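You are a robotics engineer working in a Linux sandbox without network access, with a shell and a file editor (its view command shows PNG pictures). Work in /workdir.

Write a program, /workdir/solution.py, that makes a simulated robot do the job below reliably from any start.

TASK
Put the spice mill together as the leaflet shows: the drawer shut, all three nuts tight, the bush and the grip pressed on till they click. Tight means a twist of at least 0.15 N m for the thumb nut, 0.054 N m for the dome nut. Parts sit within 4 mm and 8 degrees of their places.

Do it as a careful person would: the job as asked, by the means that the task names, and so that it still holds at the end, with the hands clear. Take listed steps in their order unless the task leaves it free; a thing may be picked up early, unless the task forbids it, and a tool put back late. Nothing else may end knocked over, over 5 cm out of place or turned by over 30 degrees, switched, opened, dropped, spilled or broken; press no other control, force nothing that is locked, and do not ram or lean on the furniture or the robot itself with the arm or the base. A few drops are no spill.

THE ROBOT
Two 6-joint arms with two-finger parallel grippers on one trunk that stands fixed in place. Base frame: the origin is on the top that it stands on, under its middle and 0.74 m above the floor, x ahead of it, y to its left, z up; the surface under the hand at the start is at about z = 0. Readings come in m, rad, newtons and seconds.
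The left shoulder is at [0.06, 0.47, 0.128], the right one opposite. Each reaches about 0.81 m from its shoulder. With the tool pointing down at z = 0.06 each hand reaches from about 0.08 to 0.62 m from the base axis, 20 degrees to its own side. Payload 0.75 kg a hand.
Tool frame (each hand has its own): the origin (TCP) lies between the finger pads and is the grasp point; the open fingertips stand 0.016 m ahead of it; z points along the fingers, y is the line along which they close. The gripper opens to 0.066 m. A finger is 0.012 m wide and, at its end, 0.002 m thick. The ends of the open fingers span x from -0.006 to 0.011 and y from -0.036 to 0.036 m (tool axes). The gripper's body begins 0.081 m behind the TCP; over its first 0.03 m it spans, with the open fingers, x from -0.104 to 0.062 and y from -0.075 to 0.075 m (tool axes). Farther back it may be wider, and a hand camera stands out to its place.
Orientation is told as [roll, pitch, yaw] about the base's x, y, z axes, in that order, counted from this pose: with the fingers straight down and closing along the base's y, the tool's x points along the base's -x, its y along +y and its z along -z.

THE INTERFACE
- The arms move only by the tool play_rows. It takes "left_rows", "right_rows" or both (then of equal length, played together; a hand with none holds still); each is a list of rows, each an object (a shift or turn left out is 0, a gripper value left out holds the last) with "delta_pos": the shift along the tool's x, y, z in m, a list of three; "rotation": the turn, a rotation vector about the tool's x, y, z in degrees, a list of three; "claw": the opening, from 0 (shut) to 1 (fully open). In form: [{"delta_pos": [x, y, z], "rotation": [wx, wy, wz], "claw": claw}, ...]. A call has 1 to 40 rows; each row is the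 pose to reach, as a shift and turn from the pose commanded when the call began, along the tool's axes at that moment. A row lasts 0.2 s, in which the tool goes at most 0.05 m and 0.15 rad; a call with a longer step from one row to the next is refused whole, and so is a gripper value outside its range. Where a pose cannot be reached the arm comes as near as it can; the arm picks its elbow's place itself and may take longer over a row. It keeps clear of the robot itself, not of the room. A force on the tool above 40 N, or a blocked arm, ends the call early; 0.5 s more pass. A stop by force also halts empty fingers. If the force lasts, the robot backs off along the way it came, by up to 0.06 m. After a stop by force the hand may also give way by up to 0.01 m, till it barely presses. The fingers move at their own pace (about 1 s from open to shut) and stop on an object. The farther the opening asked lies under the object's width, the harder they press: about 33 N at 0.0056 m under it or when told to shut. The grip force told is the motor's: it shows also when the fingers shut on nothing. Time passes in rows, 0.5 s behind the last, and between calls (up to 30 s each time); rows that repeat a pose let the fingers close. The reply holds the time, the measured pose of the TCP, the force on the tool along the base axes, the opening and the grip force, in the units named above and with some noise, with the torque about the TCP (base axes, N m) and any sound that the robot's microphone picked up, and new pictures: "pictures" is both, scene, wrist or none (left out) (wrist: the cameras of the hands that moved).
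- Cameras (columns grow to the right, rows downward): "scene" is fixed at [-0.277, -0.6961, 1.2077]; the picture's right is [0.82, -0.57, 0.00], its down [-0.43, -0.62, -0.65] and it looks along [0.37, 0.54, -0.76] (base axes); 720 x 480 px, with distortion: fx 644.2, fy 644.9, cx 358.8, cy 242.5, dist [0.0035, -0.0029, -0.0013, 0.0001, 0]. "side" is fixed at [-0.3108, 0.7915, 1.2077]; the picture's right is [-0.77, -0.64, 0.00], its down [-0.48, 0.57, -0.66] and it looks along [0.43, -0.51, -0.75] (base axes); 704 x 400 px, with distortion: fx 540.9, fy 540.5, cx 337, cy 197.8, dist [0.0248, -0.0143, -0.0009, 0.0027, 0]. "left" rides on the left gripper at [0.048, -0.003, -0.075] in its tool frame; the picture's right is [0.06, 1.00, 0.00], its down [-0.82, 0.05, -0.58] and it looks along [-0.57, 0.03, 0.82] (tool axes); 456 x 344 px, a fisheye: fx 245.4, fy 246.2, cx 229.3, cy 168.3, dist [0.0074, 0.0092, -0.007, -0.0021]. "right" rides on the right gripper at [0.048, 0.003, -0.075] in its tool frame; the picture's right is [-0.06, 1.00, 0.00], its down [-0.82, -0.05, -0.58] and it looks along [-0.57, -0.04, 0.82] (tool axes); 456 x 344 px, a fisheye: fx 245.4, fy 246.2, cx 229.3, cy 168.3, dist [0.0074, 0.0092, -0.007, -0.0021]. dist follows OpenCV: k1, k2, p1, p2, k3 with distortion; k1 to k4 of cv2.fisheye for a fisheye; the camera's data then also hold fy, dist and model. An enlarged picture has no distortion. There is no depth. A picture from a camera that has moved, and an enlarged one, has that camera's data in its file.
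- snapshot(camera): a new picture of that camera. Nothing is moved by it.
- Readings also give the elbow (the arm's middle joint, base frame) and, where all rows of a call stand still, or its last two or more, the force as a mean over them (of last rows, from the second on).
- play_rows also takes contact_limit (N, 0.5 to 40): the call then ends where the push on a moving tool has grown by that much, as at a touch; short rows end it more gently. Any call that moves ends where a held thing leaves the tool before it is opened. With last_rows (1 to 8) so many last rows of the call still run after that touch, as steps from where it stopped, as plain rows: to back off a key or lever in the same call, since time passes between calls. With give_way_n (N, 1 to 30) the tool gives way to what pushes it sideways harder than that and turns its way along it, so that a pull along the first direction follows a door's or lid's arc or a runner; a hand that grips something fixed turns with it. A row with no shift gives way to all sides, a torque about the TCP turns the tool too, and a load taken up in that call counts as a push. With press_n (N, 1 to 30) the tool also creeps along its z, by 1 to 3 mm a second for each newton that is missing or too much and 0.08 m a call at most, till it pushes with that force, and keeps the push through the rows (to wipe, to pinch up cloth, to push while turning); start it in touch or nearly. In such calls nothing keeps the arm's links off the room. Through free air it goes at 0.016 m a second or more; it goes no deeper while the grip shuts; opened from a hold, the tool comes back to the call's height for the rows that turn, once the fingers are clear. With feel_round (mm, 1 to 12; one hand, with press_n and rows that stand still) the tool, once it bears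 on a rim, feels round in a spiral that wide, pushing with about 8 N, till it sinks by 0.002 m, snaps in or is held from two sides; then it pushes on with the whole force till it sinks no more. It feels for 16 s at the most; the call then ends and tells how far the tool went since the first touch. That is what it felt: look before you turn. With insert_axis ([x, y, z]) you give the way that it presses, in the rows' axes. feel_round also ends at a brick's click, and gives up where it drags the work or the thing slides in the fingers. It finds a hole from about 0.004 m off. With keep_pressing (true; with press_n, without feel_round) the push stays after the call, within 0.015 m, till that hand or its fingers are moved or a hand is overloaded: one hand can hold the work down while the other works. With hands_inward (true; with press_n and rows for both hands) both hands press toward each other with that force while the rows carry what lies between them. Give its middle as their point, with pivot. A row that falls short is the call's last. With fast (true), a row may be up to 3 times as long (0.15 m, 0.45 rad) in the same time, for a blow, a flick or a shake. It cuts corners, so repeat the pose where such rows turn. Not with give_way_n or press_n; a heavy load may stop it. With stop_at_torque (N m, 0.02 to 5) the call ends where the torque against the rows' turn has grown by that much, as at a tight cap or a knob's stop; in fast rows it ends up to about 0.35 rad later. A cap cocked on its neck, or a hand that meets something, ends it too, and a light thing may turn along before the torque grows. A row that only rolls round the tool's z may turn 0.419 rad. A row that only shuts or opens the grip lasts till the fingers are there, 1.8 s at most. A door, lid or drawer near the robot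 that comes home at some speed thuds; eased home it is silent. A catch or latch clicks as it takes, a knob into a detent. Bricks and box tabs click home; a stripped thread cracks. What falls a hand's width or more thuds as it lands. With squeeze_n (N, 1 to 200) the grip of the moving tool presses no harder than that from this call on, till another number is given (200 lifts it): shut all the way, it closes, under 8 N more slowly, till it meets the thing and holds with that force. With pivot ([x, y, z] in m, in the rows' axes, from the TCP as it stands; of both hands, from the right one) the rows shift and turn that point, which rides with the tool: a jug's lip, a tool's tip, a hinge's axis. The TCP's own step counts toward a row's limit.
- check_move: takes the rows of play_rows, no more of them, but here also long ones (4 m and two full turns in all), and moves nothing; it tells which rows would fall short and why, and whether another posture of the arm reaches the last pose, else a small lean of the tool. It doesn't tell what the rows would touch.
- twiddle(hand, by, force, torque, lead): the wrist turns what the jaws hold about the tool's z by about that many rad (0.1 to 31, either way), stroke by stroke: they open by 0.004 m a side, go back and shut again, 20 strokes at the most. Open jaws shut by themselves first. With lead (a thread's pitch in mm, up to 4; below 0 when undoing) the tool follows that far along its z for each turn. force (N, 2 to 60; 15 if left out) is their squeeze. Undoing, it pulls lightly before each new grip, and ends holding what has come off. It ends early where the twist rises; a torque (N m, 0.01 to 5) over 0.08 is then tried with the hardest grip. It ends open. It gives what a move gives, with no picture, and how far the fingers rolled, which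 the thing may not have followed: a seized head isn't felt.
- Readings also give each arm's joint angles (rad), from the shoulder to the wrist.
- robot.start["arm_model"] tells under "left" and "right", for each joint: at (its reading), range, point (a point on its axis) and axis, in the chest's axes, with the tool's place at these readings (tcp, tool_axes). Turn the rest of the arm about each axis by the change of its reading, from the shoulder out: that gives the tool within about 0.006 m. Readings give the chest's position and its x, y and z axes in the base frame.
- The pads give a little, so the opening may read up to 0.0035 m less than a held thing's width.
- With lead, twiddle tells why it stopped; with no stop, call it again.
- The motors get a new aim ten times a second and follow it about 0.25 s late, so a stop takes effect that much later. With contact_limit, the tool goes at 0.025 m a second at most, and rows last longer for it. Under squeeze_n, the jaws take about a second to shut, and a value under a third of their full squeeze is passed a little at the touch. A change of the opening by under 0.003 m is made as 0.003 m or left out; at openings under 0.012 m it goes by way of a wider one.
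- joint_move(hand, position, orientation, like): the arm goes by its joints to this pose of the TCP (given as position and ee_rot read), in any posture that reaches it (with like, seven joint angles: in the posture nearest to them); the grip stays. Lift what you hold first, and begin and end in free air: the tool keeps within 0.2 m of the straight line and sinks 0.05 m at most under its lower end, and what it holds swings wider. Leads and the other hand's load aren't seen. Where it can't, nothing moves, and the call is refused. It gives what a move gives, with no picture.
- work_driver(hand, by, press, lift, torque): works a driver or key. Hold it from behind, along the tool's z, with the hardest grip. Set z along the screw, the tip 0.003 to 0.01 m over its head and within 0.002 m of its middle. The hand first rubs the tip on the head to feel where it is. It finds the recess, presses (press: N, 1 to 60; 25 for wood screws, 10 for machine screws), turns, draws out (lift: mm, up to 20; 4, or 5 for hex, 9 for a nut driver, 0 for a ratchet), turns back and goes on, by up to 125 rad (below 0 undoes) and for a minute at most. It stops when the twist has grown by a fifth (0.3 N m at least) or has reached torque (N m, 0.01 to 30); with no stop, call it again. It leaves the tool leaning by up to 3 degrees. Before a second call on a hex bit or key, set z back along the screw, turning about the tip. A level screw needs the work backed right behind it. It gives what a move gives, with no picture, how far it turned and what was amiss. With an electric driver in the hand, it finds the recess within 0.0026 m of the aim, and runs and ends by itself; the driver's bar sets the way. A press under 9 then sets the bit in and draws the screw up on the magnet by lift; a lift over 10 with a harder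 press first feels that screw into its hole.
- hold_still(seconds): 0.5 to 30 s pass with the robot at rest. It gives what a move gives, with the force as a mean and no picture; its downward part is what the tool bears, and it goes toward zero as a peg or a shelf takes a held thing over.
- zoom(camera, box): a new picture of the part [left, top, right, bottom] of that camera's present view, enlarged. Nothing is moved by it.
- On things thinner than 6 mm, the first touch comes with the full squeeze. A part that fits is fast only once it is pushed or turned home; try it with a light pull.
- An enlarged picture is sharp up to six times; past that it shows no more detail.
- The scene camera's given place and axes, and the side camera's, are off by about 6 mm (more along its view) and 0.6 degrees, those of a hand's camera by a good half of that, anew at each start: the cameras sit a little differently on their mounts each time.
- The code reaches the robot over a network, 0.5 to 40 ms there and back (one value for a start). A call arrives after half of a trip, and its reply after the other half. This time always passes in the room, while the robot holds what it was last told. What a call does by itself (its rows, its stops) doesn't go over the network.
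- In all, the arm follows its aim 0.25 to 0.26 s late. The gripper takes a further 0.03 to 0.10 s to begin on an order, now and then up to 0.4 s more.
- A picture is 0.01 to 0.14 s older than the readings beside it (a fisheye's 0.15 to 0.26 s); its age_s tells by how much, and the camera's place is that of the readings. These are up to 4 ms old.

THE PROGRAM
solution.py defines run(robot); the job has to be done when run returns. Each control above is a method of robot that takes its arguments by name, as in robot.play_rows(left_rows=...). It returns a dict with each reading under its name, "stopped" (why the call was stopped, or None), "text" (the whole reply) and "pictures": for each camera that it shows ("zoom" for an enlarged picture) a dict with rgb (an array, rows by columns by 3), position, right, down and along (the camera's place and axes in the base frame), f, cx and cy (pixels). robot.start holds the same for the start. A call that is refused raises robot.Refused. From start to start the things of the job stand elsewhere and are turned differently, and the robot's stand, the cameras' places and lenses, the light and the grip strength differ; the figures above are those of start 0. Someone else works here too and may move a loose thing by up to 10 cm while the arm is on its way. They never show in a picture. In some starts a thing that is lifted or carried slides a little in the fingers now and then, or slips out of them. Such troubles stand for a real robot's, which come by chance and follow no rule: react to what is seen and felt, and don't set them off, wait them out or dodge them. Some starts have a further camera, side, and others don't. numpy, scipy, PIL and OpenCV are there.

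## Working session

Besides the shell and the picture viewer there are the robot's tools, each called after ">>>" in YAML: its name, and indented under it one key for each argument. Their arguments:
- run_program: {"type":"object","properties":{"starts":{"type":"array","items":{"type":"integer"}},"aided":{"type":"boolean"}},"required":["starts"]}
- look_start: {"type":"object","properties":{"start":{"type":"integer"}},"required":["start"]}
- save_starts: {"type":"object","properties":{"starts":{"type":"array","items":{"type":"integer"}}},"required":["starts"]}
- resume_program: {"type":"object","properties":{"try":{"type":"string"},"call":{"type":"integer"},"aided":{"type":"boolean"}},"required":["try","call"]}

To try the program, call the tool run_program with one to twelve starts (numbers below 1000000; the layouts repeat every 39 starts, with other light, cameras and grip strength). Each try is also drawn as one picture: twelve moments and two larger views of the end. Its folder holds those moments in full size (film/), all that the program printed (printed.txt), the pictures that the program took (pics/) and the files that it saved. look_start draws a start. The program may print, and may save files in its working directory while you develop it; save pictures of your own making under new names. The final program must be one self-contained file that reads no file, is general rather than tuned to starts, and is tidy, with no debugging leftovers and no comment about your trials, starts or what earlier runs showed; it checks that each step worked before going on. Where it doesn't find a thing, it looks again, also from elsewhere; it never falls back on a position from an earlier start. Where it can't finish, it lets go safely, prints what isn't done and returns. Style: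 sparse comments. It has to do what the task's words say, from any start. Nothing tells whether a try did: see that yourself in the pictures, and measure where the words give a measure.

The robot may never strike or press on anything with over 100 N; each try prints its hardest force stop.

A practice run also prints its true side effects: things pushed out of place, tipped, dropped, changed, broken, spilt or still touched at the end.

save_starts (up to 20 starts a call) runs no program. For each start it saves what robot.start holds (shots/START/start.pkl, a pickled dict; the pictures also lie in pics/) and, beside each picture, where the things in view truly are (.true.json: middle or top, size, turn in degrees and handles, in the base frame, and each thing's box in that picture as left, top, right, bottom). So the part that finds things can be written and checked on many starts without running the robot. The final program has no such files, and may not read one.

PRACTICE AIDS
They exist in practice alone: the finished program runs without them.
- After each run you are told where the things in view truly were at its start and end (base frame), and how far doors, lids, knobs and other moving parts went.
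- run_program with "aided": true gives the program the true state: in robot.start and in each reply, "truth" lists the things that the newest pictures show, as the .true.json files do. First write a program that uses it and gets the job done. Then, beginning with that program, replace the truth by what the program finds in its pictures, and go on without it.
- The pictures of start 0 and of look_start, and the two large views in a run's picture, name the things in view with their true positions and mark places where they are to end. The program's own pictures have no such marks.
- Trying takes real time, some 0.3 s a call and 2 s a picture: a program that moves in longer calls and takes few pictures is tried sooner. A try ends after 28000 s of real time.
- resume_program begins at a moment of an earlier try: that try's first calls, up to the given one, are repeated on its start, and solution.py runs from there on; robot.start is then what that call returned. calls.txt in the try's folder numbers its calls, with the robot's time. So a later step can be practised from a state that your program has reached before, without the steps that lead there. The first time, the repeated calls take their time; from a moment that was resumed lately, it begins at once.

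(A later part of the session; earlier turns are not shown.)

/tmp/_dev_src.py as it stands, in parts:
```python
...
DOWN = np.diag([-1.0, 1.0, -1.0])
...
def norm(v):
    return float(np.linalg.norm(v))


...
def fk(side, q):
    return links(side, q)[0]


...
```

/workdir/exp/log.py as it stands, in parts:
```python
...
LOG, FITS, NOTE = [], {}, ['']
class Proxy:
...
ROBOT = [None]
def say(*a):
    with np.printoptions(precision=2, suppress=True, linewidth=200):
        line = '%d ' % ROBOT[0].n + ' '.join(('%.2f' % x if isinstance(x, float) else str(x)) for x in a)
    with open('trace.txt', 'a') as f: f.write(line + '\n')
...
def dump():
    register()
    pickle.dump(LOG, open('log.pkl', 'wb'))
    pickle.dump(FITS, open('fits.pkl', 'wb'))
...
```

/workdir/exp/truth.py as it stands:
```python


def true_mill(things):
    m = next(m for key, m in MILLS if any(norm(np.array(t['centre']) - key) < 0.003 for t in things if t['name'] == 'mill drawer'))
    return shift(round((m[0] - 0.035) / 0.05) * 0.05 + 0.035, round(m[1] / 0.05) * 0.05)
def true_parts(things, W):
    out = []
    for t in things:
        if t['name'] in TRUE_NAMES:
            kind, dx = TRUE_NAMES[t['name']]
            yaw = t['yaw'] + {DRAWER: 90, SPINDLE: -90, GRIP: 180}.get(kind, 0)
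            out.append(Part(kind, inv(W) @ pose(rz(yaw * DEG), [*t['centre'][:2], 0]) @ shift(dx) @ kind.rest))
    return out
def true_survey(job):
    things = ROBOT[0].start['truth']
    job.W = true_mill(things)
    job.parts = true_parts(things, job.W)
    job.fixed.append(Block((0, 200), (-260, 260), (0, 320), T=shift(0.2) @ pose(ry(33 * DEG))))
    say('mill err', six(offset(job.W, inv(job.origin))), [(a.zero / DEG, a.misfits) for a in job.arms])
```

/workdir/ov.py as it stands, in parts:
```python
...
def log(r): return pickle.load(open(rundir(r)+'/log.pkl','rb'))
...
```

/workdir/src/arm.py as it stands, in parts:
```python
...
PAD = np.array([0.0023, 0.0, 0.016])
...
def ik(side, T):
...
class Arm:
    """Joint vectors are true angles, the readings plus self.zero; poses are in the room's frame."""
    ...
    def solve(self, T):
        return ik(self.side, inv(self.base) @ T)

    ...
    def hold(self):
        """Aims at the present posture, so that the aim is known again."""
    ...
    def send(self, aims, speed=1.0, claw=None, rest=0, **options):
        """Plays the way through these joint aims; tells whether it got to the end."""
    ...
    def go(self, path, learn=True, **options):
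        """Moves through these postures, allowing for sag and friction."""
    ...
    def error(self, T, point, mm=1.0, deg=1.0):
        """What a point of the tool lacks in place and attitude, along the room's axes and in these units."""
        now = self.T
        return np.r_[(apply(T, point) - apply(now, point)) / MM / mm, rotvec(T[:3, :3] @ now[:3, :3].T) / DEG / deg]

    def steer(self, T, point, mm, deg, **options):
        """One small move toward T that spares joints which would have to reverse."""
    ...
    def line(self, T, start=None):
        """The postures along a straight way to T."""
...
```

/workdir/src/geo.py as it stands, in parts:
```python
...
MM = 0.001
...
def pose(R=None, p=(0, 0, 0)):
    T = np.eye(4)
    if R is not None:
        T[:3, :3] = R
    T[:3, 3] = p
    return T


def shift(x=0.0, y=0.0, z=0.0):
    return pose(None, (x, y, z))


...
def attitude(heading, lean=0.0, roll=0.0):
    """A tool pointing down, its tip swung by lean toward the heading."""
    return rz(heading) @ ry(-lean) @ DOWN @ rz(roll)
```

```bash
cd /workdir && python3 - <<'EOF'
from ov import *
f=lambda v,w=3:' '.join('%*.0f'%(w,x) for x in v)
A=log('013_start35')
M=[l for l in A if l['tag']=='move']
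i=0
eul=lambda q:Rotation.from_matrix(fk('right',q)[:3,:3]@DOWN.T).as_euler('xyz')*1000
for tag in ('rz','rx'):
    S=M[i+2:i+32]; i+=32
    print(tag)
    E=np.array([eul(l['sent']) for l in S]);R=np.array([eul(l['read']) for l in S])
    for j in range(3):
        print('  cmd',f(E[:,j],4)); print('  got',f(R[:,j],4))
    print(fk('right',S[0]['sent'])[:3,3]*1000)
A=log('012_start35')
M=[l for l in A if l['tag']=='move']
for a,b,j in ((94,123,2),(148,177,0)):
    S=[l for l in M if a<=l['n']<=b]
    print(' '.join('%5.1f'%(fk('right',l['sent'])[j,3]*1000%100) for l in S)); print(' '.join('%5.1f'%(fk('right',l['read'])[j,3]*1000%100) for l in S))
EOF
```

```text
rz
  cmd   -4   -3   -3   -3   -2   -2   -1   -1   -1   -0    0    0    1    1    1    2    2    3    3    3    4    4    4    5    5    5    6    6    6    7
  got   -4   -4   -4   -4   -4   -4   -4   -3   -3   -1   -1   -1   -1   -0    0    0    0    0   -0   -0    2    3    3    3    3    3    3    2    2    2
  cmd -235 -235 -235 -235 -235 -235 -235 -235 -235 -235 -235 -235 -235 -235 -235 -235 -235 -235 -235 -235 -235 -235 -235 -235 -235 -235 -235 -235 -235 -235
  got -201 -201 -203 -203 -203 -203 -203 -203 -203 -205 -205 -205 -205 -205 -205 -205 -205 -205 -206 -205 -207 -207 -207 -207 -207 -207 -208 -208 -208 -208
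  cmd  901  899  898  896  895  893  891  890  888  887  885  884  882  881  879  878  876  874  873  871  870  868  867  865  864  862  861  859  858  856
  got  899  899  899  899  899  899  899  895  895  892  892  892  892  892  876  876  876  876  876  876  873  873  873  873  873  872  871  858  858  858
[ 300.63 -151.94  269.94]
rx
  cmd   -0   -2   -3   -5   -6   -8   -9  -11  -12  -14  -15  -17  -18  -20  -21  -23  -24  -26  -27  -29  -30  -32  -33  -35  -36  -38  -39  -41  -42  -44
  got   -2   -2   -2   -2   -2   -2   -2  -14  -13  -13  -13  -13  -13  -13  -21  -21  -21  -21  -21  -30  -30  -30  -30  -30  -38  -40  -40  -40  -40  -40
  cmd -234 -234 -234 -234 -234 -234 -234 -234 -234 -234 -234 -234 -234 -234 -234 -234 -234 -234 -234 -234 -234 -234 -234 -234 -234 -234 -234 -234 -234 -234
  got -203 -203 -203 -203 -203 -203 -203 -204 -205 -205 -205 -205 -205 -205 -205 -205 -205 -205 -205 -207 -206 -207 -207 -207 -207 -207 -207 -207 -208 -208
  cmd  903  903  903  903  903  903  903  903  903  903  903  903  903  903  903  903  903  903  903  903  903  903  903  903  903  903  903  903  903  903
  got  900  900  900  901  901  901  901  902  902  902  902  902  902  902  904  904  904  904  904  897  898  898  898  898  899  899  899  900  900  900
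[ 298.02 -150.81  270.2 ]
 69.7  69.2  68.7  68.2  67.7  67.2  66.7  66.2  65.7  65.2  64.7  64.2  63.7  63.2  62.7  62.2  61.7  61.2  60.7  60.2  59.7  59.2  58.7  58.2  57.7  57.2  56.7  56.2  55.7  55.2
 60.8  60.8  60.3  59.8  59.8  58.9  58.8  58.4  58.3  58.2  57.3  57.2  56.2  56.2  55.6  55.6  54.0  53.9  53.8  52.7  52.6  52.0  51.5  51.3  51.2  49.5  49.5  49.0  49.0  48.8
 99.6  99.8 100.0   0.2   0.4   0.6   0.8   1.0   1.2   1.4   1.6   1.8   2.0   2.2   2.4   2.6   2.8   3.0   3.2   3.4   3.6   3.8   4.0   4.2   4.4   4.6   4.8   5.0   5.2   5.4
 99.3  99.2  99.2   0.1   0.1   0.1   0.1   0.1   0.6   0.6   0.6   0.6   1.8   1.8   1.9   1.9   1.9   2.0   1.9   2.0   2.1   3.1   3.1   3.1   3.2   3.3   3.5   3.6   3.6   3.7
```

```bash
cd /workdir && cat > exp/e8.py <<'EOF'


def run(robot):
    ROBOT[0] = robot = Proxy(robot)
    arm = Arm(robot, 'right'); arm.hold()
    f = lambda v, w=3: ' '.join('%*.0f' % (w, x) for x in v)
    T0 = pose(attitude(0.9, 0.2), [0.3, -0.15, 0.26])
    def series(tag, d, j, kick):
        arm.go([arm.solve(shift(z=0.03) @ T0)]); arm.go([arm.solve(T0)], rest=3)
        a0, q0 = arm.aim, arm.q
        out = []
        for i in range(24):
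            a = a0 + np.array(d) * 0.001 * (i + 1)
            arm.send([a + np.array(kick) * 0.001, a])
            out.append((arm.q - q0) * 1000)
        out = np.array(out)
        say(tag, f(out[:, j]), '| others', f(np.abs(np.diff(out, axis=0)).max(0)))
    for name, kick in (('q1', (0, 8, 0, 0, 0, 0)), ('q2', (0, 0, -8, 0, 0, 0)), ('roll', (0, 0, 0, 0, 0, 40)), ('none', (0,) * 6)):
        series(name + ' q3', (0, 0, 0, 1, 0, 0), 3, kick)
        series(name + ' q4', (0, 0, 0, 0, 1, 0), 4, kick)
        series(name + ' q5', (0, 0, 0, 0, 0, 1), 5, kick)
        series(name + ' q0', (1, 0, 0, 0, 0, 0), 0, kick)
    dump()
EOF
./build.sh src/geo.py src/vis.py src/arm.py src/room.py src/parts.py src/scene.py exp/log.py exp/e8.py
```

```text
(no output)
```

>>> run_program:
  starts: [35]
  aided: true

```text
start 35: the program ran to its end; ended at 390 s after 417 calls; force stops 0; side effects: none; picture: runs/014_start35/film.png
truly, at the start (base frame, m): mill drawer middle [0.216, 0.336, 0.021], turned -79.0 degrees; grinding spindle middle [0.052, 0.226, 0.01], turned -103.0 degrees; grinding ring middle [0.296, 0.453, 0.01], turned -26.0 degrees; brass hopper middle [0.342, 0.198, 0.018], turned -180.0 degrees; mill bridge middle [0.126, 0.606, 0.006], turned -165.0 degrees; spacer middle [0.333, -0.121, 0.006], turned 78.0 degrees; notched collar middle [0.196, -0.017, 0.005], turned -142.0 degrees; mill crank middle [0.25, -0.109, 0.012], turned -157.0 degrees; thumb nut middle [0.084, -0.037, 0.007], turned 41.0 degrees; thumb nut middle [0.364, -0.177, 0.007], turned 149.0 degrees; nylon bush middle [0.344, 0.05, 0.009], turned -5.0 degrees; dome nut middle [0.29, -0.306, 0.01], turned -165.0 degrees; crank grip middle [0.386, -0.08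, 0.013], turned 64.0 degrees; leaflet middle [0.525, 0.265, 0.133], turned -98.0 degrees; spindle block middle [0.345, 0.35, 0.011], turned -90.0 degrees; cumin jar middle [0.615, -0.52, 0.046], turned -58.0 degrees
truly, at the end (base frame, m): mill drawer middle [0.216, 0.336, 0.021], turned -79.0 degrees; grinding spindle middle [0.052, 0.226, 0.01], turned -103.0 degrees; grinding ring middle [0.296, 0.453, 0.01], turned -26.0 degrees; brass hopper middle [0.342, 0.198, 0.018], turned -180.0 degrees; mill bridge middle [0.126, 0.606, 0.006], turned -165.0 degrees; spacer middle [0.333, -0.121, 0.006], turned 78.0 degrees; notched collar middle [0.196, -0.017, 0.005], turned -142.0 degrees; mill crank middle [0.25, -0.109, 0.012], turned -157.0 degrees; thumb nut middle [0.084, -0.037, 0.007], turned 41.0 degrees; thumb nut middle [0.364, -0.177, 0.007], turned 149.0 degrees; nylon bush middle [0.344, 0.05, 0.009], turned -5.0 degrees; dome nut middle [0.29, -0.306, 0.01], turned -165.0 degrees; crank grip middle [0.386, -0.08, 0.013], turned 64.0 degrees; leaflet middle [0.525, 0.265, 0.133], turned -98.0 degrees; spindle block middle [0.345, 0.35, 0.011], turned -90.0 degrees
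```

```bash
cd /workdir && cat runs/014_start35/trace.txt
```

```text
27 q1 q3  -0  -0  -0  -0   5   5   8   8   8  12  12  12  12  15  15  15  18  17  20  20  23  24  23  27 | others   1   1   2   5   3   1
53 q1 q4  -7  -8  -5  -6  -6  -4  -3  -1  -0  -0  -0   2   3   5   5   6  10  10  10  11  16  13  17  16 | others   1   1   2   4   6   4
79 q1 q5  -0   1   1   4   3   3   4   4   4   4   7   9   8  15  15  15  15  15  14  20  20  20  20  21 | others   1   2   4   3   4   7
105 q1 q0   1   1   0   0   0   0   0   1   1   2   6   6   6   6   9   9  10  11  12  14  14  17  19  18 | others   4   1   2   2   5   8
131 q2 q3  -1  -2  -2   2   2   2   2   7   7   7   7   7   7  10  10  10  10  14  14  14  20  20  20  20 | others   3   1   2   6   3   3
157 q2 q4   0   2   2   2   3   1   2   6   6   6   7   8   7   7  11  13  14  14  17  21  21  21  20  23 | others   1   1   2   1   4   1
183 q2 q5   0   0   0   0   0   5   6   6   7   7   6  12  13  13  13  13  13  14  14  24  24  24  24  24 | others   3   1   1   3   3  11
209 q2 q0   0  -0   1   3   5   5   5   5   7   9   9  12  13  13  14  14  16  18  18  20  22  24  24  24 | others   3   1   2   4   5   7
235 roll q3   1   1   2   4   3   3   6   6   7   9  11  12  13  13  15  16  16  18  17  20  20  22  22  22 | others   1   1   2   3   1   6
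261 roll q4  -1  -2  -2  -2   3   4   4   4   4   7   6   6   9   9  11  15  14  14  17  16  16  18  24  24 | others   1   2   3   3   6   6
287 roll q5   3  -2   4   5   4   4   5  11  11  12  15   9  17  13  13  16  18  24  22  20  22  24  27  25 | others   1   1   2   5   2   8
313 roll q0   0   0   0   0   0   1   2   3   7   6   6   7   9   8  11  11  13  13  14  16  17  18  19  20 | others   4   1   1   4   4   8
339 none q3   0  -0   6   6   6   6   6  12  12  12  12  12  15  15  16  16  16  19  20  20  20  23  23  23 | others   1   1   1   6   2   5
365 none q4  -0  -1  -1  -0  -1  -1  -1   6   6   6   7   7   7  11  12  12  12  11  13  13  13  13  13  13 | others   0   1   1   1   7   1
391 none q5  -0  -0  -0   7   7   7   7   7   7   7   7   7  16  16  16  17  17  17  17  17  24  24  24  24 | others   1   1   1   2   1   9
417 none q0   0   1   2   3   4   4   7   9   9  11  11  13  13  16  16  16  16  19  19  21  22  24  24  25 | others   3   1   2   1   1   3
```

```bash
cd /workdir && cat > exp/e9.py <<'EOF'


def run(robot):
    ROBOT[0] = robot = Proxy(robot)
    arm = Arm(robot, 'right'); arm.hold()
    rng = np.random.default_rng(int(abs(robot.start['right_position'][1]) * 1e4))
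    def slide(d, *before):
        C = fk(arm.side, arm.sent)
        arm.send([ik(arm.side, shift(*x) @ C) for x in (*before, d)])
    for k in range(7):
        r, h = rng.uniform(0.33, 0.54), rng.uniform(-0.3, 0.6)
        T = pose(attitude(h + rng.uniform(-0.3, 0.3), rng.uniform(0.2, 0.5)), [0.06 + r * math.cos(h), -0.47 + r * math.sin(h), 0.2])
        for v in range(5):
            arm.go([arm.solve(shift(*rng.normal(0, 0.01, 2), 0.03) @ T)]); arm.go(arm.line(shift(z=0.008) @ T), speed=0.5); arm.go(arm.line(T), speed=0.3)
            out = []
            for i in range(10):
                e = arm.error(T, PAD)[:3] * MM
                out.append(e / MM)
                if v == 0: arm.steer(T, PAD, np.array([0.25, 0.25, 1]), 0.7)
                if v == 1: slide(e * [1, 1, 0.7])
                if v == 2: d = e * [0.7, 0.7, 0.5]; slide(d, d + [0, 0, 0.003])
                if v == 3: d = e * [0.7, 0.7, 0.5]; slide(d, d + [0, 0, 0.012])
                if v == 4: d = e * [0.7, 0.7, 0.5]; slide(d, *[d + a * np.array([math.cos(b), math.sin(b), 0]) for a, b in ((0.003, 0), (0.0025, 2.1), (0.002, 4.2), (0.0015, 0))])
            p0 = arm.T[:3, 3]; slide([0, 0, -0.003])
            LOG.append(dict(tag='try', v=v, out=np.array(out), drift=(arm.T[:3, 3] - p0) / MM))
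    dump()
EOF
./build.sh src/geo.py src/vis.py src/arm.py src/room.py src/parts.py src/scene.py exp/log.py exp/e9.py
```

```text
(no output)
```

>>> run_program:
  starts: [35,19]
  aided: true

```text
start 35: the program ran to its end; ended at 457 s after 491 calls; force stops 0; side effects: none; picture: runs/015_start35/film.png
truly, at the start (base frame, m): mill drawer middle [0.216, 0.336, 0.021], turned -79.0 degrees; grinding spindle middle [0.052, 0.226, 0.01], turned -103.0 degrees; grinding ring middle [0.296, 0.453, 0.01], turned -26.0 degrees; brass hopper middle [0.342, 0.198, 0.018], turned -180.0 degrees; mill bridge middle [0.126, 0.606, 0.006], turned -165.0 degrees; spacer middle [0.333, -0.121, 0.006], turned 78.0 degrees; notched collar middle [0.196, -0.017, 0.005], turned -142.0 degrees; mill crank middle [0.25, -0.109, 0.012], turned -157.0 degrees; thumb nut middle [0.084, -0.037, 0.007], turned 41.0 degrees; thumb nut middle [0.364, -0.177, 0.007], turned 149.0 degrees; nylon bush middle [0.344, 0.05, 0.009], turned -5.0 degrees; dome nut middle [0.29, -0.306, 0.01], turned -165.0 degrees; crank grip middle [0.386, -0.08, 0.013], turned 64.0 degrees; leaflet middle [0.525, 0.265, 0.133], turned -98.0 degrees; spindle block middle [0.345, 0.35, 0.011], turned -90.0 degrees; cumin jar middle [0.615, -0.52, 0.046], turned -58.0 degrees
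truly, at the end (base frame, m): mill drawer middle [0.216, 0.336, 0.021], turned -79.0 degrees; grinding spindle middle [0.052, 0.226, 0.01], turned -103.0 degrees; grinding ring middle [0.296, 0.453, 0.01], turned -26.0 degrees; brass hopper middle [0.342, 0.198, 0.018], turned -180.0 degrees; mill bridge middle [0.126, 0.606, 0.006], turned -165.0 degrees; spacer middle [0.333, -0.121, 0.006], turned 78.0 degrees; notched collar middle [0.196, -0.017, 0.005], turned -142.0 degrees; mill crank middle [0.25, -0.109, 0.012], turned -157.0 degrees; thumb nut middle [0.084, -0.037, 0.007], turned 41.0 degrees; thumb nut middle [0.364, -0.177, 0.007], turned 149.0 degrees; nylon bush middle [0.344, 0.05, 0.009], turned -5.0 degrees; dome nut middle [0.29, -0.306, 0.01], turned -165.0 degrees; crank grip middle [0.386, -0.08, 0.013], turned 64.0 degrees; leaflet middle [0.525, 0.265, 0.133], turned -98.0 degrees; oregano jar middle [0.625, -0.41, 0.046], turned -76.0 degrees; spindle block middle [0.345, 0.35, 0.011], turned -90.0 degrees

start 19: the program ran to its end; ended at 458 s after 491 calls; force stops 0; side effects: none; picture: runs/015_start19/film.png
truly, at the start (base frame, m): mill drawer middle [0.117, 0.174, 0.021], turned 114.0 degrees; grinding spindle middle [0.244, 0.067, 0.01], turned 103.0 degrees; grinding ring middle [0.238, 0.244, 0.01], turned -83.0 degrees; brass hopper middle [0.371, 0.375, 0.018], turned -164.0 degrees; mill bridge middle [0.172, 0.377, 0.006], turned -92.0 degrees; spacer middle [0.111, 0.055, 0.006], turned -106.0 degrees; notched collar middle [0.139, -0.088, 0.005], turned -92.0 degrees; mill crank middle [0.449, 0.003, 0.012], turned 141.0 degrees; thumb nut middle [0.369, 0.07, 0.007], turned -151.0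 degrees; thumb nut middle [0.323, -0.39, 0.007], turned -104.0 degrees; nylon bush middle [0.035, -0.229, 0.009], turned 62.0 degrees; dome nut middle [0.394, -0.318, 0.01], turned 162.0 degrees; crank grip middle [0.391, -0.174, 0.013], turned 95.0 degrees; spindle block middle [0.395, 0.15, 0.011], turned -90.0 degrees; leaflet middle [0.627, 0.006, 0.133], turned -93.0 degrees
truly, at the end (base frame, m): mill drawer middle [0.117, 0.174, 0.021], turned 114.0 degrees; grinding spindle middle [0.244, 0.067, 0.01], turned 103.0 degrees; grinding ring middle [0.238, 0.244, 0.01], turned -83.0 degrees; brass hopper middle [0.371, 0.375, 0.018], turned -164.0 degrees; mill bridge middle [0.172, 0.377, 0.006], turned -92.0 degrees; spacer middle [0.111, 0.055, 0.006], turned -106.0 degrees; notched collar middle [0.139, -0.088, 0.005], turned -92.0 degrees; mill crank middle [0.449, 0.003, 0.012], turned 141.0 degrees; thumb nut middle [0.369, 0.07, 0.007], turned -151.0 degrees; thumb nut middle [0.323, -0.39, 0.007], turned -104.0 degrees; nylon bush middle [0.035, -0.229, 0.009], turned 62.0 degrees; dome nut middle [0.394, -0.318, 0.01], turned 162.0 degrees; crank grip middle [0.391, -0.174, 0.013], turned 95.0 degrees; oregano jar middle [0.675, -0.61, 0.046], turned -76.0 degrees; paprika jar middle [0.685, -0.665, 0.046], turned -110.0 degrees; cumin jar middle [0.665, -0.72, 0.046], turned -58.0 degrees
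```

```bash
cd /workdir && python3 - <<'EOF'
from ov import *
R=[l for r in('015_start35','015_start19') for l in log(r) if l['tag']=='try']
for v in range(5):
    O=np.array([l['out'] for l in R if l['v']==v]);D=np.array([l['drift'] for l in R if l['v']==v]);e=np.linalg.norm(O[:,:,:2],axis=2)
    print(v,'median xy',np.median(e,0),'best',np.median(e.min(1)).round(2),e.min(1).max().round(2),'z',np.abs(O[:,4:,2]).mean().round(2),'drift',np.median(np.linalg.norm(D[:,:2],axis=1)).round(2),np.linalg.norm(D[:,:2],axis=1).max().round(2),D[:,2].mean().round(2))
EOF
```

```text
0 median xy [0.52 0.6  0.75 0.7  0.59 0.81 0.64 0.65 0.85 0.93] best 0.2 0.37 z 0.86 drift 0.56 1.42 -0.59
1 median xy [0.75 0.57 0.63 0.89 1.06 0.75 0.73 0.42 0.72 0.66] best 0.26 0.49 z 0.98 drift 0.42 1.02 -0.83
2 median xy [0.73 0.76 1.02 0.9  0.96 0.95 0.76 0.66 0.64 0.43] best 0.24 0.72 z 0.96 drift 1.05 1.73 -1.16
3 median xy [0.7  0.52 0.63 0.56 0.65 0.38 0.5  0.48 0.56 0.46] best 0.15 0.7 z 0.75 drift 0.29 0.83 -2.35
4 median xy [0.77 1.59 0.89 0.44 0.58 0.42 0.3  0.31 0.42 0.54] best 0.15 0.27 z 0.83 drift 0.75 1.29 -0.39
```

```bash
cd /workdir && ls -la . src exp && wc -l src/*.py exp/*.py && cat mk.sh build.sh
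```

```text
.:
total 156
drwxr-xr-x 11 agent agent  4096 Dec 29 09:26 .
drwxr-xr-x 22 root  root   4096 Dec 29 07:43 ..
drwxr-xr-x  2 agent agent  4096 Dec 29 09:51 __pycache__
-rwxr-xr-x  1 agent agent    87 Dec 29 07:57 build.sh
-rw-r--r--  1 agent agent   246 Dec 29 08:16 dev.py
drwxr-xr-x  2 agent agent  4096 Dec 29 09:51 exp
-rwxr-xr-x  1 agent agent   472 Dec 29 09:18 mk.sh
-rw-r--r--  1 agent agent   790 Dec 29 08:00 mont.py
-rw-r--r--  1 agent agent   519 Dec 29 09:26 mv.py
drwxr-xr-x  2 agent agent  4096 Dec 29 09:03 old
-rw-r--r--  1 agent agent  1785 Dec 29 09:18 ov.py
drwxr-xr-x  2 agent agent  4096 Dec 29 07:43 pics
-rw-r--r--  1 agent agent   930 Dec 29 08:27 plot.py
drwxr-xr-x 27 agent agent  4096 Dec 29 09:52 runs
drwxr-xr-x 42 agent agent  4096 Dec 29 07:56 shots
-rw-r--r--  1 agent agent 52719 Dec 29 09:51 solution.py
drwxr-xr-x  2 agent agent  4096 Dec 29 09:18 src
drwxr-xr-x  3 agent agent  4096 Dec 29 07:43 start0
-rw-r--r--  1 agent agent  3294 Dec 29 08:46 t10.py
-rw-r--r--  1 agent agent  1796 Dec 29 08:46 t11.py
-rw-r--r--  1 agent agent  7313 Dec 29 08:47 t12.py
-rw-r--r--  1 agent agent  1504 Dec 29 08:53 t16.py
-rw-r--r--  1 agent agent  2176 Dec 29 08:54 t17.py
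-rw-r--r--  1 agent agent  2001 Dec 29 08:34 t9.py
drwxr-xr-x  2 agent agent  4096 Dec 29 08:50 v

exp:
total 64
drwxr-xr-x  2 agent agent 4096 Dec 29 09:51 .
drwxr-xr-x 11 agent agent 4096 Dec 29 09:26 ..
-rw-r--r--  1 agent agent 2084 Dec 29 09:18 dev.py
-rw-r--r--  1 agent agent  665 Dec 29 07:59 e1.py
-rw-r--r--  1 agent agent 1721 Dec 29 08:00 e2.py
-rw-r--r--  1 agent agent 1706 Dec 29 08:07 e3.py
-rw-r--r--  1 agent agent 1990 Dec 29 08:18 e4.py
-rw-r--r--  1 agent agent 1868 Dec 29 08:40 e5.py
-rw-r--r--  1 agent agent 1672 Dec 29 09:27 e6.py
-rw-r--r--  1 agent agent 1409 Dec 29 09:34 e7.py
-rw-r--r--  1 agent agent 1037 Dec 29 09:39 e8.py
-rw-r--r--  1 agent agent 1474 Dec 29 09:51 e9.py
-rw-r--r--  1 agent agent 4300 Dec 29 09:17 log.py
-rw-r--r--  1 agent agent 1720 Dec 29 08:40 mills.py
-rw-r--r--  1 agent agent  926 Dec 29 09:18 truth.py

src:
total 76
drwxr-xr-x  2 agent agent  4096 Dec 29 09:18 .
drwxr-xr-x 11 agent agent  4096 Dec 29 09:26 ..
-rw-r--r--  1 agent agent 13543 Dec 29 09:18 arm.py
-rw-r--r--  1 agent agent  2148 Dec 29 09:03 geo.py
-rw-r--r--  1 agent agent  6814 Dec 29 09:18 job.py
-rw-r--r--  1 agent agent  6547 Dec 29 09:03 parts.py
-rw-r--r--  1 agent agent  5559 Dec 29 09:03 room.py
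-rw-r--r--  1 agent agent  7048 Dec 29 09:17 scene.py
-rw-r--r--  1 agent agent  1448 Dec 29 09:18 steps.py
-rw-r--r--  1 agent agent 12100 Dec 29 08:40 vis.py
  293 src/arm.py
   97 src/geo.py
  147 src/job.py
  105 src/parts.py
  125 src/room.py
  149 src/scene.py
   43 src/steps.py
  253 src/vis.py
   49 exp/dev.py
    9 exp/e1.py
   26 exp/e2.py
   33 exp/e3.py
   36 exp/e4.py
   31 exp/e5.py
   37 exp/e6.py
   32 exp/e7.py
   23 exp/e8.py
   26 exp/e9.py
   90 exp/log.py
    2 exp/mills.py
   19 exp/truth.py
 1625 total
#!/bin/bash
# mk.sh [last step] [run dir] [step to resume]
cd /workdir
if [ -n "$2" ]; then R="('/workdir/runs/$2/ck_$3.pkl', '${4:-$3}')"; python3 -c "import pickle;print('call',pickle.load(open('/workdir/runs/$2/ck_$3.pkl','rb'))[0])"; else R=None; fi
printf "\nRESUME = $R\nLAST = '$1'\n" > /tmp/cfg.py
./build.sh src/geo.py src/vis.py src/arm.py src/room.py src/parts.py src/scene.py src/job.py src/steps.py exp/log.py exp/mills.py exp/truth.py /tmp/cfg.py exp/dev.py
#!/bin/bash
cat "$@" > /workdir/solution.py
python3 -m py_compile /workdir/solution.py
```

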